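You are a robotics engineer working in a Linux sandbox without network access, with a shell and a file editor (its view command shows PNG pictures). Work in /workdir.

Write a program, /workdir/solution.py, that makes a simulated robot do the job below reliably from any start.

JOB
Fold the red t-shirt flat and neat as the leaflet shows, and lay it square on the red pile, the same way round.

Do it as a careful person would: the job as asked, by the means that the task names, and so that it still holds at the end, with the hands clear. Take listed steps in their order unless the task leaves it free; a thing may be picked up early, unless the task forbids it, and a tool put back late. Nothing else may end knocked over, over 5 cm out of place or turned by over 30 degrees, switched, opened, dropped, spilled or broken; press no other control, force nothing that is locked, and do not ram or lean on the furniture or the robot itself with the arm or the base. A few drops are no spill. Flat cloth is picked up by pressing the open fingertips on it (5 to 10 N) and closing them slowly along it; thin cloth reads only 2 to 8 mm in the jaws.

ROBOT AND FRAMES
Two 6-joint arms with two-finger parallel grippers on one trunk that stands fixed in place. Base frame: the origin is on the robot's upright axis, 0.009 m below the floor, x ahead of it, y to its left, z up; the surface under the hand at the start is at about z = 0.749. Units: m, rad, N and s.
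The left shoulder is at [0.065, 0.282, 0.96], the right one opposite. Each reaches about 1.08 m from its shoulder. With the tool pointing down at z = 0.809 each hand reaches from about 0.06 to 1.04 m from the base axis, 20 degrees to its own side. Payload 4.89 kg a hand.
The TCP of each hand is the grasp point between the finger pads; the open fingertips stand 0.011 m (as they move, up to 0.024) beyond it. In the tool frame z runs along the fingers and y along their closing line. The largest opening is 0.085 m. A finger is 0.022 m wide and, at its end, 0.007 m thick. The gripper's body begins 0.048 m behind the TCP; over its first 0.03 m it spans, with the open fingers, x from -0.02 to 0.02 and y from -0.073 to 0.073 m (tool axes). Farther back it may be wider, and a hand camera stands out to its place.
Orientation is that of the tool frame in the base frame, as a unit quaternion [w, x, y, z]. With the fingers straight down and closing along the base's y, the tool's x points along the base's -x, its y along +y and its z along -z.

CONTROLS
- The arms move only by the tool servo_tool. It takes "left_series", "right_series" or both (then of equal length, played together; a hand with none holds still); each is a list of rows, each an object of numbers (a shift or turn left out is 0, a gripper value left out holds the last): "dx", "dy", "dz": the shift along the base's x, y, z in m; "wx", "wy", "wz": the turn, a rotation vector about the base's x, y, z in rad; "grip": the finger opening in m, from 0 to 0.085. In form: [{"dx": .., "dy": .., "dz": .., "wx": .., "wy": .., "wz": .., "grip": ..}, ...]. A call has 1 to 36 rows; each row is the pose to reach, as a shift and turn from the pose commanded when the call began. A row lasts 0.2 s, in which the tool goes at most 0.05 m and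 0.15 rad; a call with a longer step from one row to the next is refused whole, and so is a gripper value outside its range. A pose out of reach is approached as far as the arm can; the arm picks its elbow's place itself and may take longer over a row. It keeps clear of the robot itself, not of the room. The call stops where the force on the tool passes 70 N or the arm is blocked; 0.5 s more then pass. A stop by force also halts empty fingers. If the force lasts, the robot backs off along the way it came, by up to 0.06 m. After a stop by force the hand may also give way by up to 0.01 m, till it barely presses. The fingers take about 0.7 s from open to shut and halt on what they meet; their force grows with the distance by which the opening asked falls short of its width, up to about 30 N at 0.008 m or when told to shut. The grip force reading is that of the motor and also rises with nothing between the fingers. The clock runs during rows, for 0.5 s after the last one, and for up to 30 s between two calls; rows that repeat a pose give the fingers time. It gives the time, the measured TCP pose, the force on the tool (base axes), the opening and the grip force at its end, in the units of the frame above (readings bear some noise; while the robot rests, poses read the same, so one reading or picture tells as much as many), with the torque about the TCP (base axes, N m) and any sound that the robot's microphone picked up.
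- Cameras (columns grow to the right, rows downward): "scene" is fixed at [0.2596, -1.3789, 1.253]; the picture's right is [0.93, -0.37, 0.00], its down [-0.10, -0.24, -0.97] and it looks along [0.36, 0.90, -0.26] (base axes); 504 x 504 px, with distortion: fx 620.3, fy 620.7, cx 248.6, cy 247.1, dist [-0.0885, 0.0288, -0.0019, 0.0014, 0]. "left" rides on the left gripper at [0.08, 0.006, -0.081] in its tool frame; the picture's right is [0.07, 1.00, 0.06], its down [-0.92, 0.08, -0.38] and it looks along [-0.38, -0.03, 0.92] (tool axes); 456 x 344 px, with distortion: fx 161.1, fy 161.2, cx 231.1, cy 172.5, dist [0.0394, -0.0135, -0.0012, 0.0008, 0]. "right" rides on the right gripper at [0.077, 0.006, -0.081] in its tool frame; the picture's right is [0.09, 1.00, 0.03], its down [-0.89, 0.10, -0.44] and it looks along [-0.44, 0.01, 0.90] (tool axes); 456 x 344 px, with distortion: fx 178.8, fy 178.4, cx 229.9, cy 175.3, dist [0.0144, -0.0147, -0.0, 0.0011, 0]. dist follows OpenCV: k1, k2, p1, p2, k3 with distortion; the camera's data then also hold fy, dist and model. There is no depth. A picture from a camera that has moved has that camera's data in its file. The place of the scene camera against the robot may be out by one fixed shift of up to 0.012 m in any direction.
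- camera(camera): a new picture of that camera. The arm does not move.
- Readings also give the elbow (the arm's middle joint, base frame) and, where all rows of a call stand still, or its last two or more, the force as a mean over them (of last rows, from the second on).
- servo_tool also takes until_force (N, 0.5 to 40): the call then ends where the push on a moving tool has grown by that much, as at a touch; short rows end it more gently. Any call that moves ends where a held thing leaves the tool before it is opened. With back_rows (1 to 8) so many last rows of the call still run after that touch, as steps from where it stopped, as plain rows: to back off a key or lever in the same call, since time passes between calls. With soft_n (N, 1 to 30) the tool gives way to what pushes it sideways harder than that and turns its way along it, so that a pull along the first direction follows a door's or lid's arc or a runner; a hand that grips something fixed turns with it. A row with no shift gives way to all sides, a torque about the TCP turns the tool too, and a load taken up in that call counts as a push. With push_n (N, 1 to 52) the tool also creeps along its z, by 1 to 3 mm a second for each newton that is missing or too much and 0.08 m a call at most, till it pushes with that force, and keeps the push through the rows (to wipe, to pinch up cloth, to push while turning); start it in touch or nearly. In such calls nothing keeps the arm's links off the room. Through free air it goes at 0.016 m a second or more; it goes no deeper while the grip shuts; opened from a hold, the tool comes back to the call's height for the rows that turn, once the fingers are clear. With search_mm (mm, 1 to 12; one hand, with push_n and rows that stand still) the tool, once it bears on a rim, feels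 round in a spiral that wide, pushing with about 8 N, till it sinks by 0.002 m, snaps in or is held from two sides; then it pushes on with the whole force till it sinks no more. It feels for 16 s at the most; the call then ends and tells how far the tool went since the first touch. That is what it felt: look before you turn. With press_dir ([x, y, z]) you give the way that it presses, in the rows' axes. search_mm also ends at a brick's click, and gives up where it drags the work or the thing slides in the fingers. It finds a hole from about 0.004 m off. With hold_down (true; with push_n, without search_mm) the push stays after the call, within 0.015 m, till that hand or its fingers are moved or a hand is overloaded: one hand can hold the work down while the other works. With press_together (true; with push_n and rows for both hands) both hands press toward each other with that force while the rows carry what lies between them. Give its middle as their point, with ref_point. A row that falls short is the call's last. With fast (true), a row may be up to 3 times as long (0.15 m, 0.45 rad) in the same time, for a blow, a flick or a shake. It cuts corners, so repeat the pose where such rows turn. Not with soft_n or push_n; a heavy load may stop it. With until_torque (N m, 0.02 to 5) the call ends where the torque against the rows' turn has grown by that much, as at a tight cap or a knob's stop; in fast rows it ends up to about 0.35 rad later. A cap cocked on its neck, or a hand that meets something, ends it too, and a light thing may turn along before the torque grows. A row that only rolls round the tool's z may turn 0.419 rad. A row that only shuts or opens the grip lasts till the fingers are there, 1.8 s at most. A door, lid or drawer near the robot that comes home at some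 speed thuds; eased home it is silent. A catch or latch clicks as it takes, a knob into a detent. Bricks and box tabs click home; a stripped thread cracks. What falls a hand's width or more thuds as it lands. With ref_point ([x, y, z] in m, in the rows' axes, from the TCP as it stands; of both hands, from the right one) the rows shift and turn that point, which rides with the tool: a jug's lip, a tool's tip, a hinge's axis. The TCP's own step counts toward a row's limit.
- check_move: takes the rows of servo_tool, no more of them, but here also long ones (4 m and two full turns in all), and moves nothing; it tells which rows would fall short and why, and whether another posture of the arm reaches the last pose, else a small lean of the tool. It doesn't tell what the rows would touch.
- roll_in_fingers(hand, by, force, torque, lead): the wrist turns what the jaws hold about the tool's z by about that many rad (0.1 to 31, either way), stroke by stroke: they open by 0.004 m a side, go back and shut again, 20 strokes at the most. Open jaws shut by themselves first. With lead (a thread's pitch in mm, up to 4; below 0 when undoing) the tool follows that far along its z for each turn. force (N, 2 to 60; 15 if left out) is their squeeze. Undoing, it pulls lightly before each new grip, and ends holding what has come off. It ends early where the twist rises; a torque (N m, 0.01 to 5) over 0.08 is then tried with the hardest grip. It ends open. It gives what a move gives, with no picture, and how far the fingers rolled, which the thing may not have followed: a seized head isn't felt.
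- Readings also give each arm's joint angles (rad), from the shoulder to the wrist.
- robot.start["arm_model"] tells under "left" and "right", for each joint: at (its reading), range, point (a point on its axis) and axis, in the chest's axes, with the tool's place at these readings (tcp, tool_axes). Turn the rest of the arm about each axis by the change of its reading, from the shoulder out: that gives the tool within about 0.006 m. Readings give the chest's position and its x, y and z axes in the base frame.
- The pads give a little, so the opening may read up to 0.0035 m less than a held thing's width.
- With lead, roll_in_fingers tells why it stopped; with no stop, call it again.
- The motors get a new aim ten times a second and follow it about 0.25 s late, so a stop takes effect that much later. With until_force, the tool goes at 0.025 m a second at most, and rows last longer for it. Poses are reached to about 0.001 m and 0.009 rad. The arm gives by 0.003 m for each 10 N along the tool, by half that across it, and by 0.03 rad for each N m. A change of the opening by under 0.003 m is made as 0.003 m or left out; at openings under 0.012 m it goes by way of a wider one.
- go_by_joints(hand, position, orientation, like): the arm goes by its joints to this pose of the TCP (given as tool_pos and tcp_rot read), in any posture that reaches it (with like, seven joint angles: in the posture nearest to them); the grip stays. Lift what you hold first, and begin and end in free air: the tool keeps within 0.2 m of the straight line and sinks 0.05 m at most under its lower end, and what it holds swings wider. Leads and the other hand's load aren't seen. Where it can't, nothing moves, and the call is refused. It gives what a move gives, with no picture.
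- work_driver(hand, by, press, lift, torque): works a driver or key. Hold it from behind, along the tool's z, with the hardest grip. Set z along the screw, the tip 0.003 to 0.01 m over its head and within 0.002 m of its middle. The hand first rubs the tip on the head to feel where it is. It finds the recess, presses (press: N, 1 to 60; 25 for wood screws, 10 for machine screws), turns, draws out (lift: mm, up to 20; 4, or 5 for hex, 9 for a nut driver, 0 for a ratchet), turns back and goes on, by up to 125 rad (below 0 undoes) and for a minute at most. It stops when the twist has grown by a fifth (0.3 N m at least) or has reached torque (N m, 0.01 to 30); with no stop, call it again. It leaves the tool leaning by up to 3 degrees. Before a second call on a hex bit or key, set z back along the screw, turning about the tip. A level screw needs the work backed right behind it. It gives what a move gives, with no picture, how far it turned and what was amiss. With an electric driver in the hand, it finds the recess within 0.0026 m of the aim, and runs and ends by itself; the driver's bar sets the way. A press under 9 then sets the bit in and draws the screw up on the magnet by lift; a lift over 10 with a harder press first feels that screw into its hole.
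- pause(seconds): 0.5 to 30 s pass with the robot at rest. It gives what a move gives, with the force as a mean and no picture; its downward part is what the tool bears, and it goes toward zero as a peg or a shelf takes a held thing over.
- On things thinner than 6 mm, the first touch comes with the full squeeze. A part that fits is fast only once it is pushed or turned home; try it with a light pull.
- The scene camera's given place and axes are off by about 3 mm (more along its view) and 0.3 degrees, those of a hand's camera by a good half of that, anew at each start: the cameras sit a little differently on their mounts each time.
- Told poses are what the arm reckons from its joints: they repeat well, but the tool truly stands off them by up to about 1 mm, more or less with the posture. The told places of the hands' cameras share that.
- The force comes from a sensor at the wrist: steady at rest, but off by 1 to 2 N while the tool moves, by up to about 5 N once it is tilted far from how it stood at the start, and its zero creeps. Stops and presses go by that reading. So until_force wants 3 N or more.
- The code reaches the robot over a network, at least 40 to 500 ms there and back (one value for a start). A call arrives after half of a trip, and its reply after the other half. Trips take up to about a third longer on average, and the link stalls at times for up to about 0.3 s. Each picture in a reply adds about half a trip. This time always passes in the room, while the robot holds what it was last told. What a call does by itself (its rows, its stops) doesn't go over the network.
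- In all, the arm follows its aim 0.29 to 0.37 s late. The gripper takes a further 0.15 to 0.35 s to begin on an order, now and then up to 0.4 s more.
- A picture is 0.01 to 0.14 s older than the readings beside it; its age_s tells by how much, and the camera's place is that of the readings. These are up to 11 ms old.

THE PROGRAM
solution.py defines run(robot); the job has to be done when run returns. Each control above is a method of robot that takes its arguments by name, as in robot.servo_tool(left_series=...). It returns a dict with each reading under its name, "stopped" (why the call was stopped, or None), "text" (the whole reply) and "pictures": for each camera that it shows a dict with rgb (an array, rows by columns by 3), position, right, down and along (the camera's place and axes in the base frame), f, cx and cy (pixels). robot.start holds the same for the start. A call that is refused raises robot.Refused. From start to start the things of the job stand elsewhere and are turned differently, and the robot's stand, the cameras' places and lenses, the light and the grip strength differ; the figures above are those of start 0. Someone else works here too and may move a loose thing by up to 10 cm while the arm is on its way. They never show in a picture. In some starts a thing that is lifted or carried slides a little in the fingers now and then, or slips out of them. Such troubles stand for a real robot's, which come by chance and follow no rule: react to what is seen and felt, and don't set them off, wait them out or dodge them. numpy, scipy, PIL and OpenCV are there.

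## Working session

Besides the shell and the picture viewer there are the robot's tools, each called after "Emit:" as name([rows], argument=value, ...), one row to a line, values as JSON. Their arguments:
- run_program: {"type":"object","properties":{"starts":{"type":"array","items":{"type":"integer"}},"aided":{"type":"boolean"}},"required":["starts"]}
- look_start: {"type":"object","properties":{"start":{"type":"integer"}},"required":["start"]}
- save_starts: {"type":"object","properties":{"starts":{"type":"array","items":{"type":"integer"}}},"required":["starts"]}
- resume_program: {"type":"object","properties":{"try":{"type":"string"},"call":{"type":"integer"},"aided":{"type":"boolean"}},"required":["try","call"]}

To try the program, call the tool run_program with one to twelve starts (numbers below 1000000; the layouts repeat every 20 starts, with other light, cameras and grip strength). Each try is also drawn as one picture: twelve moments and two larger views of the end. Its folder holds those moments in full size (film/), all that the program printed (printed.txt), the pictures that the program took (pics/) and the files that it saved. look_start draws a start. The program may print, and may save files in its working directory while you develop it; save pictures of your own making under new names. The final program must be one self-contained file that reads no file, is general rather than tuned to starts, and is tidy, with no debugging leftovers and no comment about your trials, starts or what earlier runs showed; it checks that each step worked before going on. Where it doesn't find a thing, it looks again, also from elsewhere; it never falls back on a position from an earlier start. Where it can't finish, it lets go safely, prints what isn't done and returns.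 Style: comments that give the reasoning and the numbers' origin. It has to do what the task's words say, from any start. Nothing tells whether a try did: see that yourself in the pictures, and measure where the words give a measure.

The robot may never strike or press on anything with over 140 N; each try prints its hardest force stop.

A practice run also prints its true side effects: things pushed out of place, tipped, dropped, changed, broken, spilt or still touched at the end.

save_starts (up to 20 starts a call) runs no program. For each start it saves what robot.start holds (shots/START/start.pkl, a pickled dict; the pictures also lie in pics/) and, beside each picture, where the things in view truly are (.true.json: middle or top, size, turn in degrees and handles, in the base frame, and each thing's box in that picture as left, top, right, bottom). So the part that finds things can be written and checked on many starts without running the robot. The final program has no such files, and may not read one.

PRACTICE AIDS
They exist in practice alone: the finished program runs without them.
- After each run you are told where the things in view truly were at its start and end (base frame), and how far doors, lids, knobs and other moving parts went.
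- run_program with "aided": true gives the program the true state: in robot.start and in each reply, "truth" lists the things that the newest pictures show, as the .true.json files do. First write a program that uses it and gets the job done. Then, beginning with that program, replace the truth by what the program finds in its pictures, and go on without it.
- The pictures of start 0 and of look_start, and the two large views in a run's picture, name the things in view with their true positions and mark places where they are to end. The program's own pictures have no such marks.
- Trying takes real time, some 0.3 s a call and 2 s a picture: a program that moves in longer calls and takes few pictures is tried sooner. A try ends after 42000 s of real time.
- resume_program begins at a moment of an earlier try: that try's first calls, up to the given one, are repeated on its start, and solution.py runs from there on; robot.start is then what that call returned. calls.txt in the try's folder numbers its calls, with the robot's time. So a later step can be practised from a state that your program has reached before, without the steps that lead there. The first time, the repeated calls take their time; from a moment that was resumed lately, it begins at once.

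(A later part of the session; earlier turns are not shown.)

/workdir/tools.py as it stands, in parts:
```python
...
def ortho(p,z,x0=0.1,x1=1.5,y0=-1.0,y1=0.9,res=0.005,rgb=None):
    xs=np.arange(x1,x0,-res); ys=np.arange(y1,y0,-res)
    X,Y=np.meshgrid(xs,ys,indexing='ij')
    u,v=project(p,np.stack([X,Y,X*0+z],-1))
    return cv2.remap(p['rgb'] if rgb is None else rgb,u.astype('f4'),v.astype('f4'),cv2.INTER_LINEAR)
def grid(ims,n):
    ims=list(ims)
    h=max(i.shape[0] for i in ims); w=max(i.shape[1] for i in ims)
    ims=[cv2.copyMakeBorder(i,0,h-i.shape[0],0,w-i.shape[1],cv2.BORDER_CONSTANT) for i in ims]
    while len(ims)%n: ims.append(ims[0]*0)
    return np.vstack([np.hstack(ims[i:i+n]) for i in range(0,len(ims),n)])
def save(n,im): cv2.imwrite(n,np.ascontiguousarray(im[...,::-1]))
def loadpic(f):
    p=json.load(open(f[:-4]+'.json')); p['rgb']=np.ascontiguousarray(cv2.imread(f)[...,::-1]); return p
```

Emit:
run_program(starts=[1,2,4,7,8,10,12,13,16,18,19,6])

```text
start 1: the program ran to its end; ended at 6 s after 8 calls; force stops 0; side effects: none; picture: runs/003_start1/film.png
truly, at the start (base frame, m): red t-shirt middle [0.685, -0.056, 0.77], its own corners (two of the hem, then the upper outer ends) [[0.608, -0.034, 0.742], [0.673, -0.084, 0.744], [0.671, -0.141, 0.741], [0.631, 0.035, 0.741]], the middle of its top edge [0.784, -0.082, 0.749], 18% lying open; folded red t-shirt middle [0.613, -0.433, 0.792], turned -81.0 degrees; folded red t-shirt middle [0.62, -0.434, 0.771], turned -80.0 degrees; folded red t-shirt middle [0.625, -0.427, 0.75], turned -83.0 degrees
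truly, at the end (base frame, m): red t-shirt middle [0.685, -0.056, 0.77], its own corners (two of the hem, then the upper outer ends) [[0.608, -0.034, 0.742], [0.673, -0.084, 0.744], [0.671, -0.141, 0.741], [0.631, 0.035, 0.741]], the middle of its top edge [0.784, -0.082, 0.749], 18% lying open; folded red t-shirt middle [0.613, -0.433, 0.792], turned -81.0 degrees; folded red t-shirt middle [0.62, -0.434, 0.771], turned -80.0 degrees; folded red t-shirt middle [0.625, -0.427, 0.75], turned -83.0 degrees; shirt leaflet middle [0.971, -0.42, 0.873], turned -81.0 degrees
WALL 1799022704.2116039 2
[   1.5 t=2.3] over l:[0.5503, 0.25, 1.3] F[-0.1, -0.2, -0.3] w0.0851 g0.0 r:[0.55, -0.35, 1.2999] F[0.4, -0.1, -0.1] w0.0851 g0.1 None
[   4.7 t=5.6] over l:[0.7492, 0.1509, 1.1512] F[0.0, 0.1, -0.5] w0.0851 g0.0 r:[0.6493, -0.4489, 1.1204] F[0.6, -0.6, 0.2] w0.0851 g0.0 None
{'stopped': None, 'text': 'left hand would fall short: row 1 (row 1: joint 3 at its end (1 is at the shoulder); short by 0.402 m and 0.0 rad; no clear posture reaches the last pose from here)', 'left hand would fall short': 'row 1 (row 1: joint 3 at its end (1 is at the shoulder); short by 0.402 m and 0.0 rad; no clear posture reaches the last pose from here)'}
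{'stopped': None, 'text': 'left hand would fall short: row 1, 2, 3 (row 1: joint 3 at its end (1 is at the shoulder); short by 0.108 m and 0.0 rad; no clear posture reaches the last pose from here)', 'left hand would fall short': 'row 1, 2, 3 (row 1: joint 3 at its end (1 is at the shoulder); short by 0.108 m and 0.0 rad; no clear posture reaches the last pose from here)'}
WALL 1799022710.3978803

start 2: the program ran to its end; ended at 7 s after 8 calls; force stops 0; side effects: none; picture: runs/003_start2/film.png
truly, at the start (base frame, m): red t-shirt middle [0.557, 0.053, 0.762], its own corners (two of the hem, then the upper outer ends) [[0.477, 0.062, 0.733], [0.55, 0.023, 0.736], [0.557, -0.034, 0.733], [0.489, 0.133, 0.733]], the middle of its top edge [0.658, 0.042, 0.741], 18% lying open; shirt leaflet middle [0.795, -0.409, 0.864], turned -91.0 degrees
truly, at the end (base frame, m): red t-shirt middle [0.557, 0.053, 0.762], its own corners (two of the hem, then the upper outer ends) [[0.477, 0.062, 0.733], [0.55, 0.023, 0.736], [0.557, -0.034, 0.733], [0.489, 0.133, 0.733]], the middle of its top edge [0.658, 0.042, 0.741], 18% lying open; shirt leaflet middle [0.795, -0.409, 0.864], turned -91.0 degrees; folded red t-shirt middle [0.499, -0.547, 0.784], turned -99.0 degrees; folded red t-shirt middle [0.501, -0.56, 0.763], turned -98.0 degrees; folded red t-shirt middle [0.507, -0.556, 0.742], turned -100.0 degrees
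WALL 1799022701.1992667 2
[   1.4 t=2.1] over l:[0.5503, 0.25, 1.3005] F[1.4, -0.4, 0.1] w0.0852 g0.0 r:[0.5502, -0.3499, 1.3005] F[-0.1, -0.8, -0.6] w0.0852 g0.0 None
[   4.4 t=5.5] over l:[0.7501, 0.1497, 1.1496] F[-0.2, -0.8, 0.2] w0.0852 g0.1 r:[0.6494, -0.4489, 1.1204] F[-0.1, 0.0, -0.1] w0.0852 g0.0 None
{'stopped': None, 'text': 'left hand would fall short: row 1 (row 1: joint 3 at its end (1 is at the shoulder); short by 0.402 m and 0.0 rad; no clear posture reaches the last pose from here)', 'left hand would fall short': 'row 1 (row 1: joint 3 at its end (1 is at the shoulder); short by 0.402 m and 0.0 rad; no clear posture reaches the last pose from here)'}
{'stopped': None, 'text': 'left hand would fall short: row 1, 2, 3 (row 1: joint 3 at its end (1 is at the shoulder); short by 0.11 m and 0.0 rad; no clear posture reaches the last pose from here)', 'left hand would fall short': 'row 1, 2, 3 (row 1: joint 3 at its end (1 is at the shoulder); short by 0.11 m and 0.0 rad; no clear posture reaches the last pose from here)'}
WALL 1799022707.3163292

start 4: the program ran to its end; ended at 7 s after 8 calls; force stops 0; side effects: none; picture: runs/003_start4/film.png
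truly, at the start (base frame, m): red t-shirt middle [0.583, -0.032, 0.761], its own corners (two of the hem, then the upper outer ends) [[0.506, -0.01, 0.732], [0.571, -0.06, 0.735], [0.569, -0.117, 0.732], [0.529, 0.059, 0.732]], the middle of its top edge [0.682, -0.058, 0.74], 17% lying open; folded red t-shirt middle [0.522, -0.444, 0.783], turned -60.0 degrees; shirt leaflet middle [0.858, -0.415, 0.863], turned -83.0 degrees; folded red t-shirt middle [0.528, -0.449, 0.762], turned -59.0 degrees; folded red t-shirt middle [0.53, -0.441, 0.741], turned -62.0 degrees
truly, at the end (base frame, m): red t-shirt middle [0.583, -0.032, 0.761], its own corners (two of the hem, then the upper outer ends) [[0.506, -0.01, 0.732], [0.571, -0.06, 0.735], [0.569, -0.117, 0.732], [0.529, 0.059, 0.732]], the middle of its top edge [0.682, -0.058, 0.74], 17% lying open; folded red t-shirt middle [0.522, -0.444, 0.783], turned -60.0 degrees; shirt leaflet middle [0.858, -0.415, 0.863], turned -83.0 degrees; folded red t-shirt middle [0.528, -0.449, 0.762], turned -59.0 degrees; folded red t-shirt middle [0.53, -0.441, 0.741], turned -62.0 degrees
WALL 1799022683.9066167 2
[   1.5 t=2.1] over l:[0.5503, 0.2507, 1.2998] F[-0.1, 0.7, 0.5] w0.0853 g0.0 r:[0.5501, -0.3496, 1.2998] F[0.5, 0.0, 0.4] w0.0853 g0.1 None
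[   5.3 t=5.6] over l:[0.7492, 0.1513, 1.151] F[-0.3, 0.3, 0.7] w0.0853 g0.1 r:[0.649, -0.4493, 1.1205] F[0.3, 0.9, 0.1] w0.0853 g0.0 None
{'stopped': None, 'text': 'left hand would fall short: row 1 (row 1: joint 3 at its end (1 is at the shoulder); short by 0.402 m and 0.0 rad; no clear posture reaches the last pose from here)', 'left hand would fall short': 'row 1 (row 1: joint 3 at its end (1 is at the shoulder); short by 0.402 m and 0.0 rad; no clear posture reaches the last pose from here)'}
{'stopped': None, 'text': 'left hand would fall short: row 1, 2, 3 (row 1: joint 3 at its end (1 is at the shoulder); short by 0.108 m and 0.0 rad; no clear posture reaches the last pose from here)', 'left hand would fall short': 'row 1, 2, 3 (row 1: joint 3 at its end (1 is at the shoulder); short by 0.108 m and 0.0 rad; no clear posture reaches the last pose from here)'}
WALL 1799022691.2808106

start 7: the program ran to its end; ended at 6 s after 8 calls; force stops 0; side effects: none; picture: runs/003_start7/film.png
truly, at the start (base frame, m): red t-shirt middle [0.853, -0.213, 0.766], its own corners (two of the hem, then the upper outer ends) [[0.82, -0.14, 0.737], [0.824, -0.222, 0.74], [0.779, -0.258, 0.737], [0.887, -0.114, 0.737]], the middle of its top edge [0.896, -0.306, 0.745], 18% lying open; folded red t-shirt middle [0.529, -0.576, 0.788], turned -113.0 degrees; folded red t-shirt middle [0.533, -0.582, 0.767], turned -112.0 degrees; folded red t-shirt middle [0.542, -0.577, 0.746], turned -115.0 degrees
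truly, at the end (base frame, m): red t-shirt middle [0.853, -0.213, 0.766], its own corners (two of the hem, then the upper outer ends) [[0.82, -0.14, 0.737], [0.824, -0.222, 0.74], [0.779, -0.258, 0.737], [0.887, -0.114, 0.737]], the middle of its top edge [0.896, -0.306, 0.745], 18% lying open; folded red t-shirt middle [0.529, -0.576, 0.788], turned -113.0 degrees; folded red t-shirt middle [0.533, -0.582, 0.767], turned -112.0 degrees; folded red t-shirt middle [0.542, -0.577, 0.746], turned -115.0 degrees
WALL 1799022703.527923 2
[   1.5 t=2.4] over l:[0.5497, 0.2506, 1.3002] F[-0.9, 0.0, -1.2] w0.0851 g0.0 r:[0.5504, -0.3496, 1.3004] F[-0.5, 0.1, -0.5] w0.0851 g0.0 None
[   4.6 t=5.5] over l:[0.7493, 0.1503, 1.1508] F[-0.3, 0.4, -0.5] w0.0851 g0.1 r:[0.6499, -0.4498, 1.1203] F[-0.3, 0.3, -0.2] w0.0851 g0.0 None
{'stopped': None, 'text': 'left hand would fall short: row 1 (row 1: joint 3 at its end (1 is at the shoulder); short by 0.402 m and 0.0 rad; no clear posture reaches the last pose from here)', 'left hand would fall short': 'row 1 (row 1: joint 3 at its end (1 is at the shoulder); short by 0.402 m and 0.0 rad; no clear posture reaches the last pose from here)'}
{'stopped': None, 'text': 'left hand would fall short: row 1, 2, 3 (row 1: joint 3 at its end (1 is at the shoulder); short by 0.11 m and 0.0 rad; no clear posture reaches the last pose from here)', 'left hand would fall short': 'row 1, 2, 3 (row 1: joint 3 at its end (1 is at the shoulder); short by 0.11 m and 0.0 rad; no clear posture reaches the last pose from here)'}
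WALL 1799022709.4305637

start 8: the program ran to its end; ended at 6 s after 8 calls; force stops 0; side effects: none; picture: runs/003_start8/film.png
truly, at the start (base frame, m): red t-shirt middle [0.624, 0.07, 0.765], its own corners (two of the hem, then the upper outer ends) [[0.544, 0.059, 0.737], [0.625, 0.039, 0.74], [0.646, -0.014, 0.736], [0.539, 0.131, 0.736]], the middle of its top edge [0.725, 0.085, 0.745], 18% lying open; folded red t-shirt middle [0.632, -0.452, 0.787], turned -72.0 degrees; shirt leaflet middle [0.913, -0.302, 0.868], turned -91.0 degrees; folded red t-shirt middle [0.639, -0.453, 0.766], turned -71.0 degrees; folded red t-shirt middle [0.643, -0.444, 0.746], turned -74.0 degrees
truly, at the end (base frame, m): red t-shirt middle [0.624, 0.07, 0.765], its own corners (two of the hem, then the upper outer ends) [[0.544, 0.059, 0.737], [0.625, 0.039, 0.74], [0.646, -0.014, 0.736], [0.539, 0.131, 0.736]], the middle of its top edge [0.725, 0.085, 0.745], 18% lying open; folded red t-shirt middle [0.632, -0.452, 0.787], turned -72.0 degrees; folded red t-shirt middle [0.639, -0.453, 0.766], turned -71.0 degrees; folded red t-shirt middle [0.643, -0.444, 0.746], turned -74.0 degrees; shirt leaflet middle [0.913, -0.302, 0.868], turned -91.0 degrees
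WALL 1799022683.8775117 2
[   1.6 t=2.3] over l:[0.55, 0.2499, 1.2999] F[0.9, 0.3, 0.1] w0.0851 g0.0 r:[0.5501, -0.3497, 1.3] F[1.2, 0.1, 0.0] w0.0851 g0.1 None
[   4.9 t=5.3] over l:[0.7492, 0.1508, 1.1507] F[0.6, 0.6, 0.1] w0.0851 g0.1 r:[0.6498, -0.45, 1.1211] F[0.0, -0.4, -0.2] w0.0851 g0.1 None
{'stopped': None, 'text': 'left hand would fall short: row 1 (row 1: joint 3 at its end (1 is at the shoulder); short by 0.402 m and 0.0 rad; no clear posture reaches the last pose from here)', 'left hand would fall short': 'row 1 (row 1: joint 3 at its end (1 is at the shoulder); short by 0.402 m and 0.0 rad; no clear posture reaches the last pose from here)'}
{'stopped': None, 'text': 'left hand would fall short: row 1, 2, 3 (row 1: joint 3 at its end (1 is at the shoulder); short by 0.11 m and 0.0 rad; no clear posture reaches the last pose from here)', 'left hand would fall short': 'row 1, 2, 3 (row 1: joint 3 at its end (1 is at the shoulder); short by 0.11 m and 0.0 rad; no clear posture reaches the last pose from here)'}
WALL 1799022691.5563052

start 10: the program ran to its end; ended at 5 s after 8 calls; force stops 0; side effects: none; picture: runs/003_start10/film.png
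truly, at the start (base frame, m): red t-shirt middle [0.592, 0.119, 0.77], its own corners (two of the hem, then the upper outer ends) [[0.513, 0.138, 0.742], [0.581, 0.09, 0.745], [0.581, 0.033, 0.742], [0.535, 0.207, 0.742]], the middle of its top edge [0.691, 0.097, 0.75], 18% lying open; folded red t-shirt middle [0.51, -0.225, 0.792], turned -121.0 degrees; folded red t-shirt middle [0.508, -0.229, 0.771], turned -120.0 degrees; folded red t-shirt middle [0.516, -0.226, 0.751], turned -122.0 degrees; shirt leaflet middle [0.82, -0.272, 0.873], turned -92.0 degrees
truly, at the end (base frame, m): red t-shirt middle [0.592, 0.119, 0.77], its own corners (two of the hem, then the upper outer ends) [[0.513, 0.138, 0.742], [0.581, 0.09, 0.745], [0.581, 0.033, 0.742], [0.535, 0.207, 0.742]], the middle of its top edge [0.691, 0.097, 0.75], 18% lying open; shirt leaflet middle [0.82, -0.272, 0.873], turned -92.0 degrees; folded red t-shirt middle [0.51, -0.225, 0.792], turned -121.0 degrees; folded red t-shirt middle [0.508, -0.229, 0.771], turned -120.0 degrees
WALL 1799022681.235649 2
[   1.7 t=2.5] over l:[0.5499, 0.2504, 1.2998] F[0.4, 1.2, -1.0] w0.0853 g0.1 r:[0.5492, -0.3494, 1.2997] F[0.9, -0.8, 0.0] w0.0853 g0.0 None
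[   4.5 t=4.8] over l:[0.7499, 0.1497, 1.149] F[-0.2, 0.0, -0.5] w0.0853 g0.0 r:[0.6497, -0.4502, 1.12] F[0.1, 0.2, 0.6] w0.0853 g0.0 None
{'stopped': None, 'text': 'left hand would fall short: row 1 (row 1: joint 3 at its end (1 is at the shoulder); short by 0.402 m and 0.0 rad; no clear posture reaches the last pose from here)', 'left hand would fall short': 'row 1 (row 1: joint 3 at its end (1 is at the shoulder); short by 0.402 m and 0.0 rad; no clear posture reaches the last pose from here)'}
{'stopped': None, 'text': 'left hand would fall short: row 1, 2, 3 (row 1: joint 3 at its end (1 is at the shoulder); short by 0.109 m and 0.0 rad; no clear posture reaches the last pose from here)', 'left hand would fall short': 'row 1, 2, 3 (row 1: joint 3 at its end (1 is at the shoulder); short by 0.109 m and 0.0 rad; no clear posture reaches the last pose from here)'}
WALL 1799022687.478406

start 12: the program ran to its end; ended at 7 s after 8 calls; force stops 0; side effects: none; picture: runs/003_start12/film.png
truly, at the start (base frame, m): red t-shirt middle [0.638, -0.065, 0.765], its own corners (two of the hem, then the upper outer ends) [[0.559, -0.046, 0.737], [0.627, -0.093, 0.74], [0.627, -0.15, 0.737], [0.58, 0.023, 0.737]], the middle of its top edge [0.737, -0.087, 0.745], 18% lying open; folded red t-shirt middle [0.46, -0.551, 0.787], turned -99.0 degrees; folded red t-shirt middle [0.461, -0.559, 0.767], turned -98.0 degrees; folded red t-shirt middle [0.467, -0.556, 0.746], turned -100.0 degrees; shirt leaflet middle [0.797, -0.592, 0.868], turned -89.0 degrees
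truly, at the end (base frame, m): red t-shirt middle [0.638, -0.065, 0.765], its own corners (two of the hem, then the upper outer ends) [[0.559, -0.046, 0.737], [0.627, -0.093, 0.74], [0.627, -0.15, 0.737], [0.58, 0.023, 0.737]], the middle of its top edge [0.737, -0.087, 0.745], 18% lying open; shirt leaflet middle [0.797, -0.592, 0.868], turned -89.0 degrees; folded red t-shirt middle [0.46, -0.551, 0.787], turned -99.0 degrees; folded red t-shirt middle [0.461, -0.559, 0.767], turned -98.0 degrees; folded red t-shirt middle [0.467, -0.556, 0.746], turned -100.0 degrees
WALL 1799022703.8525283 2
[   1.4 t=2.1] over l:[0.5503, 0.2497, 1.3006] F[0.6, 0.4, 0.1] w0.0853 g0.0 r:[0.5498, -0.3502, 1.2995] F[0.0, -0.5, 0.1] w0.0853 g0.0 None
[   4.7 t=5.7] over l:[0.75, 0.1494, 1.1502] F[0.1, 0.5, 0.1] w0.0853 g0.1 r:[0.65, -0.4496, 1.1197] F[0.4, 0.2, 0.5] w0.0853 g0.1 None
{'stopped': None, 'text': 'left hand would fall short: row 1 (row 1: joint 3 at its end (1 is at the shoulder); short by 0.404 m and 0.0 rad; no clear posture reaches the last pose from here)', 'left hand would fall short': 'row 1 (row 1: joint 3 at its end (1 is at the shoulder); short by 0.404 m and 0.0 rad; no clear posture reaches the last pose from here)'}
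{'stopped': None, 'text': 'left hand would fall short: row 1, 2, 3 (row 1: joint 3 at its end (1 is at the shoulder); short by 0.111 m and 0.0 rad; no clear posture reaches the last pose from here)', 'left hand would fall short': 'row 1, 2, 3 (row 1: joint 3 at its end (1 is at the shoulder); short by 0.111 m and 0.0 rad; no clear posture reaches the last pose from here)'}
WALL 1799022710.2267914

start 13: the program ran to its end; ended at 7 s after 8 calls; force stops 0; side effects: none; picture: runs/003_start13/film.png
truly, at the start (base frame, m): red t-shirt middle [0.687, 0.023, 0.762], its own corners (two of the hem, then the upper outer ends) [[0.62, 0.067, 0.733], [0.667, -0.001, 0.736], [0.648, -0.055, 0.733], [0.663, 0.125, 0.733]], the middle of its top edge [0.773, -0.033, 0.741], 17% lying open; folded red t-shirt middle [0.602, -0.456, 0.784], turned -93.0 degrees; folded red t-shirt middle [0.607, -0.463, 0.763], turned -92.0 degrees; folded red t-shirt middle [0.61, -0.459, 0.742], turned -95.0 degrees; shirt leaflet middle [0.987, -0.432, 0.865], turned -92.0 degrees
truly, at the end (base frame, m): red t-shirt middle [0.687, 0.023, 0.762], its own corners (two of the hem, then the upper outer ends) [[0.62, 0.067, 0.733], [0.667, -0.001, 0.736], [0.648, -0.055, 0.733], [0.663, 0.125, 0.733]], the middle of its top edge [0.773, -0.033, 0.741], 17% lying open; folded red t-shirt middle [0.602, -0.456, 0.784], turned -93.0 degrees; folded red t-shirt middle [0.607, -0.463, 0.763], turned -92.0 degrees; folded red t-shirt middle [0.61, -0.459, 0.742], turned -95.0 degrees; shirt leaflet middle [0.987, -0.432, 0.865], turned -92.0 degrees
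WALL 1799022683.993235 2
[   1.6 t=2.5] over l:[0.5494, 0.2497, 1.3005] F[-0.7, 0.1, -0.4] w0.0851 g0.1 r:[0.5503, -0.3498, 1.3] F[-0.5, 0.0, -0.5] w0.0851 g0.0 None
[   4.7 t=5.4] over l:[0.7501, 0.1491, 1.1501] F[-0.2, 0.2, -0.4] w0.0851 g0.1 r:[0.6498, -0.4501, 1.12] F[-0.1, -0.1, 0.3] w0.0851 g0.1 None
{'stopped': None, 'text': 'left hand would fall short: row 1 (row 1: joint 3 at its end (1 is at the shoulder); short by 0.404 m and 0.0 rad; no clear posture reaches the last pose from here)', 'left hand would fall short': 'row 1 (row 1: joint 3 at its end (1 is at the shoulder); short by 0.404 m and 0.0 rad; no clear posture reaches the last pose from here)'}
{'stopped': None, 'text': 'left hand would fall short: row 1, 2, 3 (row 1: joint 3 at its end (1 is at the shoulder); short by 0.11 m and 0.0 rad; no clear posture reaches the last pose from here)', 'left hand would fall short': 'row 1, 2, 3 (row 1: joint 3 at its end (1 is at the shoulder); short by 0.11 m and 0.0 rad; no clear posture reaches the last pose from here)'}
WALL 1799022691.057199

start 16: the program ran to its end; ended at 8 s after 8 calls; force stops 0; side effects: none; picture: runs/003_start16/film.png
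truly, at the start (base frame, m): red t-shirt middle [0.644, -0.017, 0.762], its own corners (two of the hem, then the upper outer ends) [[0.564, -0.006, 0.734], [0.636, -0.047, 0.736], [0.641, -0.104, 0.733], [0.579, 0.065, 0.733]], the middle of its top edge [0.745, -0.031, 0.741], 18% lying open; folded red t-shirt middle [0.599, -0.505, 0.784], turned -74.0 degrees; shirt leaflet middle [0.901, -0.367, 0.865], turned -81.0 degrees; folded red t-shirt middle [0.606, -0.505, 0.763], turned -73.0 degrees; folded red t-shirt middle [0.61, -0.497, 0.742], turned -75.0 degrees
truly, at the end (base frame, m): red t-shirt middle [0.644, -0.017, 0.762], its own corners (two of the hem, then the upper outer ends) [[0.564, -0.006, 0.734], [0.636, -0.047, 0.736], [0.641, -0.104, 0.733], [0.579, 0.065, 0.733]], the middle of its top edge [0.745, -0.031, 0.741], 18% lying open; folded red t-shirt middle [0.599, -0.505, 0.784], turned -74.0 degrees; folded red t-shirt middle [0.606, -0.505, 0.763], turned -73.0 degrees; folded red t-shirt middle [0.61, -0.497, 0.742], turned -75.0 degrees; shirt leaflet middle [0.901, -0.367, 0.865], turned -81.0 degrees
WALL 1799022683.954012 2
[   1.7 t=2.5] over l:[0.5496, 0.2504, 1.2995] F[-0.2, 1.4, -0.7] w0.0852 g0.0 r:[0.5499, -0.35, 1.2999] F[0.3, -0.1, -0.9] w0.0852 g0.0 None
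[   5.1 t=6.1] over l:[0.7498, 0.15, 1.1506] F[-0.2, 1.1, -0.8] w0.0852 g0.1 r:[0.6496, -0.4501, 1.1199] F[-0.3, 0.0, -0.2] w0.0852 g0.0 None
{'stopped': None, 'text': 'left hand would fall short: row 1 (row 1: joint 3 at its end (1 is at the shoulder); short by 0.404 m and 0.0 rad; no clear posture reaches the last pose from here)', 'left hand would fall short': 'row 1 (row 1: joint 3 at its end (1 is at the shoulder); short by 0.404 m and 0.0 rad; no clear posture reaches the last pose from here)'}
{'stopped': None, 'text': 'left hand would fall short: row 1, 2, 3 (row 1: joint 3 at its end (1 is at the shoulder); short by 0.11 m and 0.0 rad; no clear posture reaches the last pose from here)', 'left hand would fall short': 'row 1, 2, 3 (row 1: joint 3 at its end (1 is at the shoulder); short by 0.11 m and 0.0 rad; no clear posture reaches the last pose from here)'}
WALL 1799022691.9316983

start 18: the program ran to its end; ended at 6 s after 8 calls; force stops 0; side effects: none; picture: runs/003_start18/film.png
truly, at the start (base frame, m): red t-shirt middle [0.912, -0.069, 0.778], its own corners (two of the hem, then the upper outer ends) [[0.878, 0.004, 0.75], [0.883, -0.079, 0.753], [0.839, -0.115, 0.75], [0.945, 0.031, 0.75]], the middle of its top edge [0.957, -0.161, 0.758], 18% lying open; folded red t-shirt middle [0.48, -0.313, 0.8], turned -141.0 degrees; folded red t-shirt middle [0.475, -0.32, 0.779], turned -140.0 degrees; folded red t-shirt middle [0.482, -0.322, 0.759], turned -143.0 degrees; shirt leaflet middle [0.745, -0.518, 0.881], turned -137.0 degrees
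truly, at the end (base frame, m): red t-shirt middle [0.912, -0.069, 0.778], its own corners (two of the hem, then the upper outer ends) [[0.878, 0.004, 0.75], [0.883, -0.079, 0.753], [0.839, -0.115, 0.75], [0.945, 0.031, 0.75]], the middle of its top edge [0.957, -0.161, 0.758], 18% lying open; shirt leaflet middle [0.745, -0.518, 0.881], turned -137.0 degrees; folded red t-shirt middle [0.48, -0.313, 0.8], turned -141.0 degrees; folded red t-shirt middle [0.475, -0.32, 0.779], turned -140.0 degrees; folded red t-shirt middle [0.482, -0.322, 0.759], turned -143.0 degrees
WALL 1799022701.330927 2
[   1.4 t=2.0] over l:[0.5497, 0.2501, 1.3] F[-0.7, -0.7, -0.3] w0.0851 g0.0 r:[0.5497, -0.3493, 1.2994] F[0.6, 0.3, 0.4] w0.0851 g0.0 None
[   4.1 t=4.7] over l:[0.75, 0.1498, 1.1506] F[-0.2, -0.4, 0.6] w0.0851 g0.0 r:[0.6498, -0.4499, 1.1205] F[1.0, -0.2, 0.9] w0.0851 g0.2 None
{'stopped': None, 'text': 'left hand would fall short: row 1 (row 1: joint 3 at its end (1 is at the shoulder); short by 0.404 m and 0.0 rad; no clear posture reaches the last pose from here)', 'left hand would fall short': 'row 1 (row 1: joint 3 at its end (1 is at the shoulder); short by 0.404 m and 0.0 rad; no clear posture reaches the last pose from here)'}
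{'stopped': None, 'text': 'left hand would fall short: row 1, 2, 3 (row 1: joint 3 at its end (1 is at the shoulder); short by 0.111 m and 0.0 rad; no clear posture reaches the last pose from here)', 'left hand would fall short': 'row 1, 2, 3 (row 1: joint 3 at its end (1 is at the shoulder); short by 0.111 m and 0.0 rad; no clear posture reaches the last pose from here)'}
WALL 1799022707.0876732

start 19: the program ran to its end; ended at 6 s after 8 calls; force stops 0; side effects: none; picture: runs/003_start19/film.png
truly, at the start (base frame, m): red t-shirt middle [0.982, 0.034, 0.777], its own corners (two of the hem, then the upper outer ends) [[0.923, 0.088, 0.749], [0.959, 0.014, 0.751], [0.932, -0.037, 0.748], [0.975, 0.138, 0.748]], the middle of its top edge [1.058, -0.035, 0.757], 18% lying open; folded red t-shirt middle [0.893, -0.518, 0.799], turned -76.0 degrees
truly, at the end (base frame, m): red t-shirt middle [0.982, 0.034, 0.777], its own corners (two of the hem, then the upper outer ends) [[0.923, 0.088, 0.749], [0.959, 0.014, 0.751], [0.932, -0.037, 0.748], [0.975, 0.138, 0.748]], the middle of its top edge [1.058, -0.035, 0.757], 18% lying open; folded red t-shirt middle [0.893, -0.518, 0.799], turned -76.0 degrees; folded red t-shirt middle [0.899, -0.523, 0.778], turned -75.0 degrees; folded red t-shirt middle [0.904, -0.513, 0.757], turned -78.0 degrees
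WALL 1799022703.5645535 2
[   1.4 t=2.2] over l:[0.5501, 0.2499, 1.3002] F[-0.8, -0.1, 1.0] w0.0853 g0.1 r:[0.5504, -0.3496, 1.2999] F[0.9, 0.8, -1.5] w0.0853 g0.0 None
[   4.7 t=5.5] over l:[0.7496, 0.1513, 1.1508] F[-0.3, 0.3, 0.1] w0.0853 g0.0 r:[0.65, -0.4498, 1.12] F[0.6, 0.3, 0.1] w0.0853 g0.0 None
{'stopped': None, 'text': 'left hand would fall short: row 1 (row 1: joint 3 at its end (1 is at the shoulder); short by 0.402 m and 0.0 rad; no clear posture reaches the last pose from here)', 'left hand would fall short': 'row 1 (row 1: joint 3 at its end (1 is at the shoulder); short by 0.402 m and 0.0 rad; no clear posture reaches the last pose from here)'}
{'stopped': None, 'text': 'left hand would fall short: row 1, 2, 3 (row 1: joint 3 at its end (1 is at the shoulder); short by 0.11 m and 0.0 rad; no clear posture reaches the last pose from here)', 'left hand would fall short': 'row 1, 2, 3 (row 1: joint 3 at its end (1 is at the shoulder); short by 0.11 m and 0.0 rad; no clear posture reaches the last pose from here)'}
WALL 1799022709.7238693

start 6: the program ran to its end; ended at 6 s after 8 calls; force stops 0; side effects: none; picture: runs/003_start6/film.png
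truly, at the start (base frame, m): red t-shirt middle [0.746, 0.104, 0.775], its own corners (two of the hem, then the upper outer ends) [[0.684, 0.157, 0.747], [0.723, 0.083, 0.75], [0.697, 0.032, 0.746], [0.735, 0.209, 0.746]], the middle of its top edge [0.824, 0.039, 0.755], 18% lying open; folded red t-shirt middle [0.658, -0.318, 0.797], turned -103.0 degrees; folded red t-shirt middle [0.659, -0.333, 0.776], turned -102.0 degrees; folded red t-shirt middle [0.665, -0.329, 0.756], turned -104.0 degrees
truly, at the end (base frame, m): red t-shirt middle [0.746, 0.104, 0.775], its own corners (two of the hem, then the upper outer ends) [[0.684, 0.157, 0.747], [0.723, 0.083, 0.75], [0.697, 0.032, 0.746], [0.735, 0.209, 0.746]], the middle of its top edge [0.824, 0.039, 0.755], 18% lying open; folded red t-shirt middle [0.658, -0.318, 0.797], turned -103.0 degrees; folded red t-shirt middle [0.659, -0.333, 0.776], turned -102.0 degrees; folded red t-shirt middle [0.665, -0.329, 0.756], turned -104.0 degrees
WALL 1799022682.611197 2
[   1.6 t=2.3] over l:[0.5499, 0.2499, 1.2999] F[0.7, 1.2, -0.1] w0.0853 g0.1 r:[0.5497, -0.3499, 1.2999] F[0.1, -0.2, -0.9] w0.0853 g0.0 None
[   4.8 t=5.6] over l:[0.749, 0.1506, 1.1506] F[0.5, -0.1, 0.6] w0.0853 g0.1 r:[0.6497, -0.45, 1.1207] F[0.0, 0.2, 0.6] w0.0853 g0.1 None
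{'stopped': None, 'text': 'left hand would fall short: row 1 (row 1: joint 3 at its end (1 is at the shoulder); short by 0.402 m and 0.0 rad; no clear posture reaches the last pose from here)', 'left hand would fall short': 'row 1 (row 1: joint 3 at its end (1 is at the shoulder); short by 0.402 m and 0.0 rad; no clear posture reaches the last pose from here)'}
{'stopped': None, 'text': 'left hand would fall short: row 1, 2, 3 (row 1: joint 3 at its end (1 is at the shoulder); short by 0.109 m and 0.0 rad; no clear posture reaches the last pose from here)', 'left hand would fall short': 'row 1, 2, 3 (row 1: joint 3 at its end (1 is at the shoulder); short by 0.109 m and 0.0 rad; no clear posture reaches the last pose from here)'}
WALL 1799022689.329286
```

```bash
cd /workdir; grep WALL runs/*/printed.txt; cat runs/*_start1/printed.txt
```

```text
runs/003_start1/printed.txt:WALL 1799022704.2116039 2
runs/003_start1/printed.txt:WALL 1799022710.3978803
runs/003_start10/printed.txt:WALL 1799022681.235649 2
runs/003_start10/printed.txt:WALL 1799022687.478406
runs/003_start12/printed.txt:WALL 1799022703.8525283 2
runs/003_start12/printed.txt:WALL 1799022710.2267914
runs/003_start13/printed.txt:WALL 1799022683.993235 2
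runs/003_start13/printed.txt:WALL 1799022691.057199
runs/003_start16/printed.txt:WALL 1799022683.954012 2
runs/003_start16/printed.txt:WALL 1799022691.9316983
runs/003_start18/printed.txt:WALL 1799022701.330927 2
runs/003_start18/printed.txt:WALL 1799022707.0876732
runs/003_start19/printed.txt:WALL 1799022703.5645535 2
runs/003_start19/printed.txt:WALL 1799022709.7238693
runs/003_start2/printed.txt:WALL 1799022701.1992667 2
runs/003_start2/printed.txt:WALL 1799022707.3163292
runs/003_start4/printed.txt:WALL 1799022683.9066167 2
runs/003_start4/printed.txt:WALL 1799022691.2808106
runs/003_start6/printed.txt:WALL 1799022682.611197 2
runs/003_start6/printed.txt:WALL 1799022689.329286
runs/003_start7/printed.txt:WALL 1799022703.527923 2
runs/003_start7/printed.txt:WALL 1799022709.4305637
runs/003_start8/printed.txt:WALL 1799022683.8775117 2
runs/003_start8/printed.txt:WALL 1799022691.5563052
WALL 1799022704.2116039 2
[   1.5 t=2.3] over l:[0.5503, 0.25, 1.3] F[-0.1, -0.2, -0.3] w0.0851 g0.0 r:[0.55, -0.35, 1.2999] F[0.4, -0.1, -0.1] w0.0851 g0.1 None
[   4.7 t=5.6] over l:[0.7492, 0.1509, 1.1512] F[0.0, 0.1, -0.5] w0.0851 g0.0 r:[0.6493, -0.4489, 1.1204] F[0.6, -0.6, 0.2] w0.0851 g0.0 None
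{'stopped': None, 'text': 'left hand would fall short: row 1 (row 1: joint 3 at its end (1 is at the shoulder); short by 0.402 m and 0.0 rad; no clear posture reaches the last pose from here)', 'left hand would fall short': 'row 1 (row 1: joint 3 at its end (1 is at the shoulder); short by 0.402 m and 0.0 rad; no clear posture reaches the last pose from here)'}
{'stopped': None, 'text': 'left hand would fall short: row 1, 2, 3 (row 1: joint 3 at its end (1 is at the shoulder); short by 0.108 m and 0.0 rad; no clear posture reaches the last pose from here)', 'left hand would fall short': 'row 1, 2, 3 (row 1: joint 3 at its end (1 is at the shoulder); short by 0.108 m and 0.0 rad; no clear posture reaches the last pose from here)'}
WALL 1799022710.3978803
```

```bash
cd /workdir && ls runs/003_start1/pics | xargs && python3 -c "
from tools import *
import glob
ims=[]
for i in [1, 2, 4, 7, 8, 10, 12, 13, 16, 18, 19, 6]:
    t=json.load(open(f'shots/{i}/pics/000_scene.true.json'))['things'][0]
    z=t['own_corners'][0][2]-.001
    fs=sorted(glob.glob(f'runs/003_start{i}/pics/*.png'))[3:5]
    for f in fs:
        o=ortho(loadpic(f),z,res=0.006)
        for x in (0.5,1.0): cv2.line(o,(0,int((1.5-x)/.006)),(400,int((1.5-x)/.006)),(0,255,255),1)
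        for y in (-.5,0,.5): cv2.line(o,(int((.9-y)/.006),0),(int((.9-y)/.006),400),(0,255,255),1)
        cv2.putText(o,str(i),(5,25),0,1,(255,255,0),2)
        ims.append(o)
save('v/lay.png',grid(ims,6))
"
```

```text
000_left.json 000_left.png 000_right.json 000_right.png 000_scene.json 000_scene.png 002_left.json 002_left.png 003_right.json 003_right.png 006_left.json 006_left.png 007_right.json 007_right.png
```

View /workdir/v/lay.png

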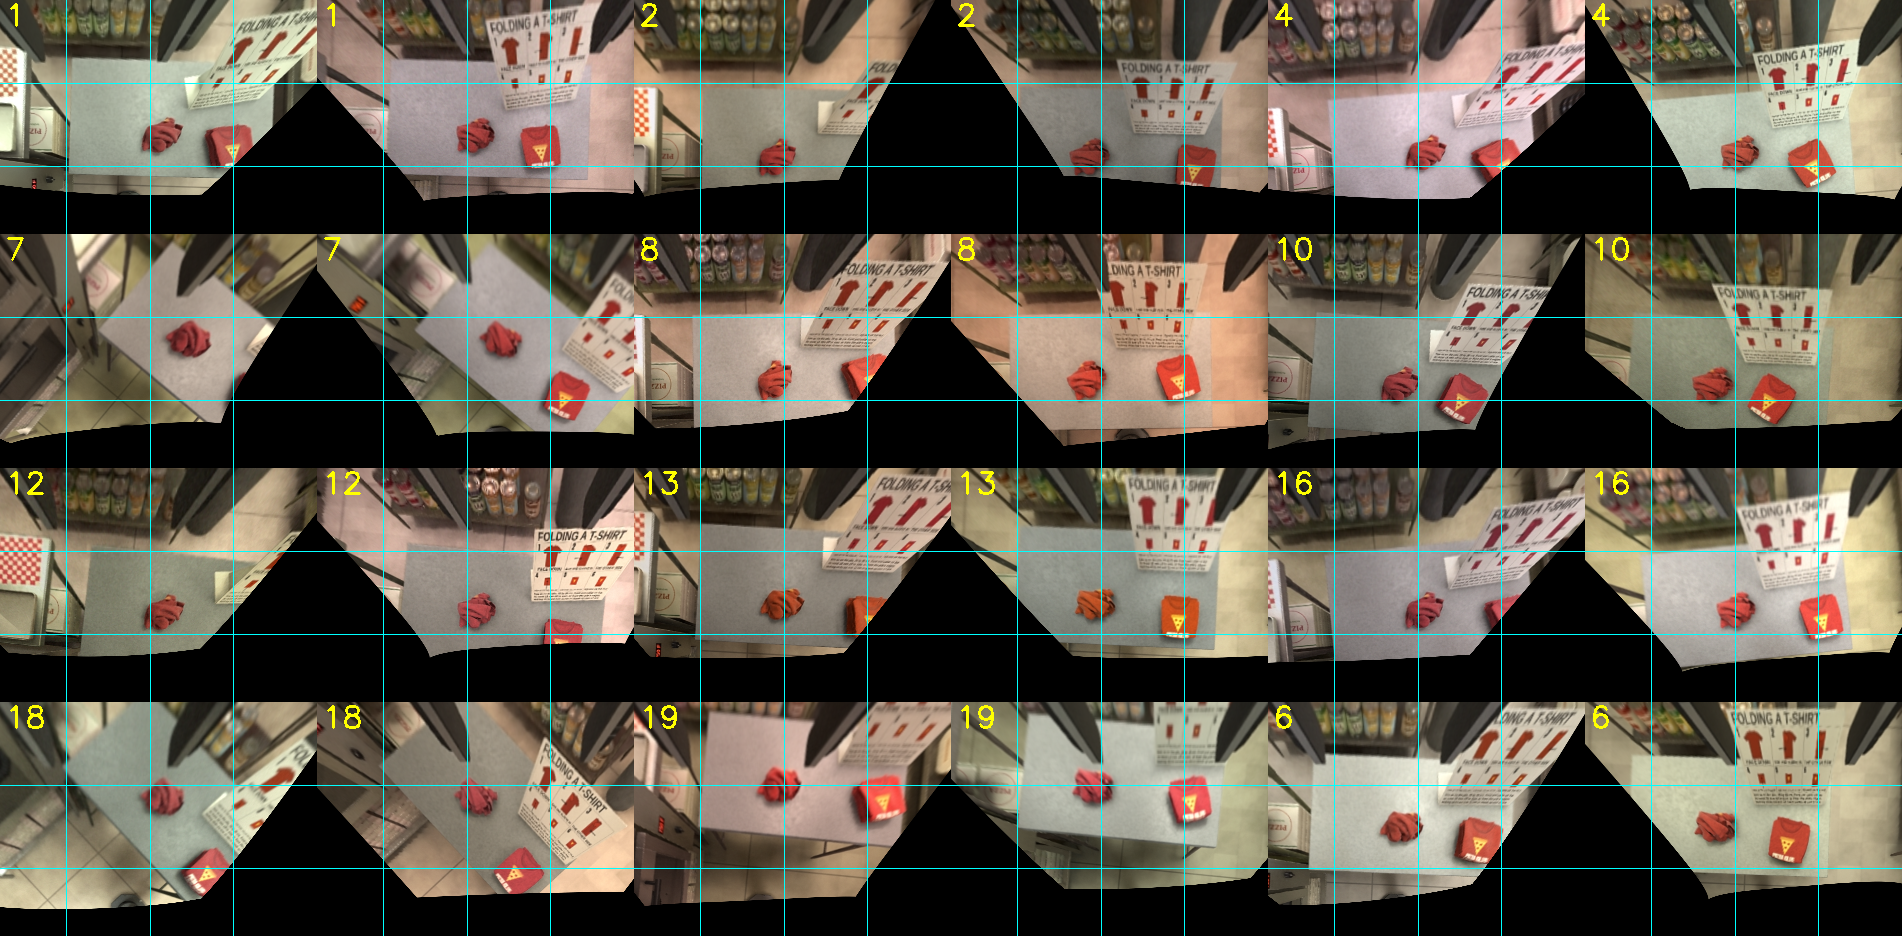

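Emit:
save_starts(starts=[22,42,62,82,102,39,1019,27,38,500003])

```text
shots/22: start.pkl, pics/000_scene.true.json, pics/000_right.true.json, pics/000_left.true.json
shots/42: start.pkl, pics/000_scene.true.json, pics/000_right.true.json, pics/000_left.true.json
shots/62: start.pkl, pics/000_scene.true.json, pics/000_right.true.json, pics/000_left.true.json
shots/82: start.pkl, pics/000_scene.true.json, pics/000_right.true.json, pics/000_left.true.json
shots/102: start.pkl, pics/000_scene.true.json, pics/000_right.true.json, pics/000_left.true.json
shots/39: start.pkl, pics/000_scene.true.json, pics/000_right.true.json, pics/000_left.true.json
shots/1019: start.pkl, pics/000_scene.true.json, pics/000_right.true.json, pics/000_left.true.json
shots/27: start.pkl, pics/000_scene.true.json, pics/000_right.true.json, pics/000_left.true.json
shots/38: start.pkl, pics/000_scene.true.json, pics/000_right.true.json, pics/000_left.true.json
shots/500003: start.pkl, pics/000_scene.true.json, pics/000_right.true.json, pics/000_left.true.json
```

```bash
cd /workdir && python3 -c "
import json
for i in [2,22,42,62,82,102,19,39,1019,7,27,18,38,3,500003]:
    T=json.load(open(f'shots/{i}/pics/000_scene.true.json'))['things']
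    print(i,T[0]['centre'],T[0]['own_corners'][3],[(t['centre'],t['yaw']) for t in T[1:2]], json.load(open(f'shots/{i}/pics/000_scene.json'))['position'])
"
```

```text
2 [0.557, 0.053, 0.762] [0.489, 0.133, 0.733] [([0.795, -0.409, 0.864], -91.0)] [0.1296, -0.974, 1.119]
22 [0.608, 0.152, 0.778] [0.541, 0.232, 0.749] [([0.551, -0.448, 0.8], -99.0)] [0.2567, -0.891, 1.1836]
42 [0.557, 0.053, 0.774] [0.489, 0.133, 0.745] [([0.795, -0.409, 0.877], -91.0)] [0.01, -0.8406, 1.3091]
62 [0.557, 0.053, 0.767] [0.489, 0.133, 0.738] [([0.795, -0.409, 0.869], -91.0)] [0.1136, -1.257, 1.4329]
82 [0.557, 0.053, 0.768] [0.489, 0.133, 0.739] [([0.795, -0.409, 0.871], -91.0)] [-0.0802, -0.8156, 1.204]
102 [0.557, 0.053, 0.77] [0.489, 0.133, 0.741] [([0.795, -0.409, 0.873], -91.0)] [0.2255, -0.9538, 1.2966]
19 [0.982, 0.034, 0.777] [0.975, 0.138, 0.748] [([0.893, -0.518, 0.799], -76.0)] [0.6465, -1.1613, 1.0988]
39 [0.674, -0.035, 0.762] [0.667, 0.069, 0.733] [([0.585, -0.587, 0.784], -76.0)] [-0.5975, -1.457, 1.2273]
1019 [0.674, -0.036, 0.77] [0.667, 0.069, 0.742] [([0.584, -0.587, 0.792], -76.0)] [-0.0482, -1.3904, 1.1868]
7 [0.853, -0.213, 0.766] [0.887, -0.114, 0.737] [([0.529, -0.576, 0.788], -113.0)] [-0.499, -0.9251, 1.3466]
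27 [0.853, -0.213, 0.764] [0.887, -0.114, 0.736] [([0.529, -0.576, 0.786], -113.0)] [-0.1437, -0.8884, 1.2434]
18 [0.912, -0.069, 0.778] [0.945, 0.031, 0.75] [([0.48, -0.313, 0.8], -141.0)] [0.9454, 0.6451, 1.2313]
38 [0.919, -0.062, 0.771] [0.871, 0.031, 0.743] [([0.786, -0.54, 0.793], -96.0)] [0.164, 0.485, 1.0952]
3 [0.663, 0.012, 0.767] [0.624, 0.11, 0.738] [] [0.0711, -0.9103, 1.1305]
500003 [0.663, 0.012, 0.769] [0.624, 0.11, 0.74] [([0.618, -0.466, 0.791], -78.0)] [0.0966, -1.3017, 1.2523]
```

Emit:
save_starts(starts=[200,201,202,203,204,205,206,207,208,209,210,211,212,213,214,215,216,217,218,219])

```text
shots/200: start.pkl, pics/000_scene.true.json, pics/000_right.true.json, pics/000_left.true.json
shots/201: start.pkl, pics/000_scene.true.json, pics/000_right.true.json, pics/000_left.true.json
shots/202: start.pkl, pics/000_scene.true.json, pics/000_right.true.json, pics/000_left.true.json
shots/203: start.pkl, pics/000_scene.true.json, pics/000_right.true.json, pics/000_left.true.json
shots/204: start.pkl, pics/000_scene.true.json, pics/000_right.true.json, pics/000_left.true.json
shots/205: start.pkl, pics/000_scene.true.json, pics/000_right.true.json, pics/000_left.true.json
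shots/206: start.pkl, pics/000_scene.true.json, pics/000_right.true.json, pics/000_left.true.json
shots/207: start.pkl, pics/000_scene.true.json, pics/000_right.true.json, pics/000_left.true.json
shots/208: start.pkl, pics/000_scene.true.json, pics/000_right.true.json, pics/000_left.true.json
shots/209: start.pkl, pics/000_scene.true.json, pics/000_right.true.json, pics/000_left.true.json
shots/210: start.pkl, pics/000_scene.true.json, pics/000_right.true.json, pics/000_left.true.json
shots/211: start.pkl, pics/000_scene.true.json, pics/000_right.true.json, pics/000_left.true.json
shots/212: start.pkl, pics/000_scene.true.json, pics/000_right.true.json, pics/000_left.true.json
shots/213: start.pkl, pics/000_scene.true.json, pics/000_right.true.json, pics/000_left.true.json
shots/214: start.pkl, pics/000_scene.true.json, pics/000_right.true.json, pics/000_left.true.json
shots/215: start.pkl, pics/000_scene.true.json, pics/000_right.true.json, pics/000_left.true.json
shots/216: start.pkl, pics/000_scene.true.json, pics/000_right.true.json, pics/000_left.true.json
shots/217: start.pkl, pics/000_scene.true.json, pics/000_right.true.json, pics/000_left.true.json
shots/218: start.pkl, pics/000_scene.true.json, pics/000_right.true.json, pics/000_left.true.json
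shots/219: start.pkl, pics/000_scene.true.json, pics/000_right.true.json, pics/000_left.true.json
```

Emit:
save_starts(starts=[220,221,222,223,224,225,226,227,228,229,230,231,232,233,234,235,236,237,238,239])

```text
shots/220: start.pkl, pics/000_scene.true.json, pics/000_right.true.json, pics/000_left.true.json
shots/221: start.pkl, pics/000_scene.true.json, pics/000_right.true.json, pics/000_left.true.json
shots/222: start.pkl, pics/000_scene.true.json, pics/000_right.true.json, pics/000_left.true.json
shots/223: start.pkl, pics/000_scene.true.json, pics/000_right.true.json, pics/000_left.true.json
shots/224: start.pkl, pics/000_scene.true.json, pics/000_right.true.json, pics/000_left.true.json
shots/225: start.pkl, pics/000_scene.true.json, pics/000_right.true.json, pics/000_left.true.json
shots/226: start.pkl, pics/000_scene.true.json, pics/000_right.true.json, pics/000_left.true.json
shots/227: start.pkl, pics/000_scene.true.json, pics/000_right.true.json, pics/000_left.true.json
shots/228: start.pkl, pics/000_scene.true.json, pics/000_right.true.json, pics/000_left.true.json
shots/229: start.pkl, pics/000_scene.true.json, pics/000_right.true.json, pics/000_left.true.json
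shots/230: start.pkl, pics/000_scene.true.json, pics/000_right.true.json, pics/000_left.true.json
shots/231: start.pkl, pics/000_scene.true.json, pics/000_right.true.json, pics/000_left.true.json
shots/232: start.pkl, pics/000_scene.true.json, pics/000_right.true.json, pics/000_left.true.json
shots/233: start.pkl, pics/000_scene.true.json, pics/000_right.true.json, pics/000_left.true.json
shots/234: start.pkl, pics/000_scene.true.json, pics/000_right.true.json, pics/000_left.true.json
shots/235: start.pkl, pics/000_scene.true.json, pics/000_right.true.json, pics/000_left.true.json
shots/236: start.pkl, pics/000_scene.true.json, pics/000_right.true.json, pics/000_left.true.json
shots/237: start.pkl, pics/000_scene.true.json, pics/000_right.true.json, pics/000_left.true.json
shots/238: start.pkl, pics/000_scene.true.json, pics/000_right.true.json, pics/000_left.true.json
shots/239: start.pkl, pics/000_scene.true.json, pics/000_right.true.json, pics/000_left.true.json
```

Emit:
save_starts(starts=[240,241,242,243,244,245,246,247,248,249,250,251,252,253,254,255,256,257,258,259])

```text
shots/240: start.pkl, pics/000_scene.true.json, pics/000_right.true.json, pics/000_left.true.json
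shots/241: start.pkl, pics/000_scene.true.json, pics/000_right.true.json, pics/000_left.true.json
shots/242: start.pkl, pics/000_scene.true.json, pics/000_right.true.json, pics/000_left.true.json
shots/243: start.pkl, pics/000_scene.true.json, pics/000_right.true.json, pics/000_left.true.json
shots/244: start.pkl, pics/000_scene.true.json, pics/000_right.true.json, pics/000_left.true.json
shots/245: start.pkl, pics/000_scene.true.json, pics/000_right.true.json, pics/000_left.true.json
shots/246: start.pkl, pics/000_scene.true.json, pics/000_right.true.json, pics/000_left.true.json
shots/247: start.pkl, pics/000_scene.true.json, pics/000_right.true.json, pics/000_left.true.json
shots/248: start.pkl, pics/000_scene.true.json, pics/000_right.true.json, pics/000_left.true.json
shots/249: start.pkl, pics/000_scene.true.json, pics/000_right.true.json, pics/000_left.true.json
shots/250: start.pkl, pics/000_scene.true.json, pics/000_right.true.json, pics/000_left.true.json
shots/251: start.pkl, pics/000_scene.true.json, pics/000_right.true.json, pics/000_left.true.json
shots/252: start.pkl, pics/000_scene.true.json, pics/000_right.true.json, pics/000_left.true.json
shots/253: start.pkl, pics/000_scene.true.json, pics/000_right.true.json, pics/000_left.true.json
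shots/254: start.pkl, pics/000_scene.true.json, pics/000_right.true.json, pics/000_left.true.json
shots/255: start.pkl, pics/000_scene.true.json, pics/000_right.true.json, pics/000_left.true.json
shots/256: start.pkl, pics/000_scene.true.json, pics/000_right.true.json, pics/000_left.true.json
shots/257: start.pkl, pics/000_scene.true.json, pics/000_right.true.json, pics/000_left.true.json
shots/258: start.pkl, pics/000_scene.true.json, pics/000_right.true.json, pics/000_left.true.json
shots/259: start.pkl, pics/000_scene.true.json, pics/000_right.true.json, pics/000_left.true.json
```

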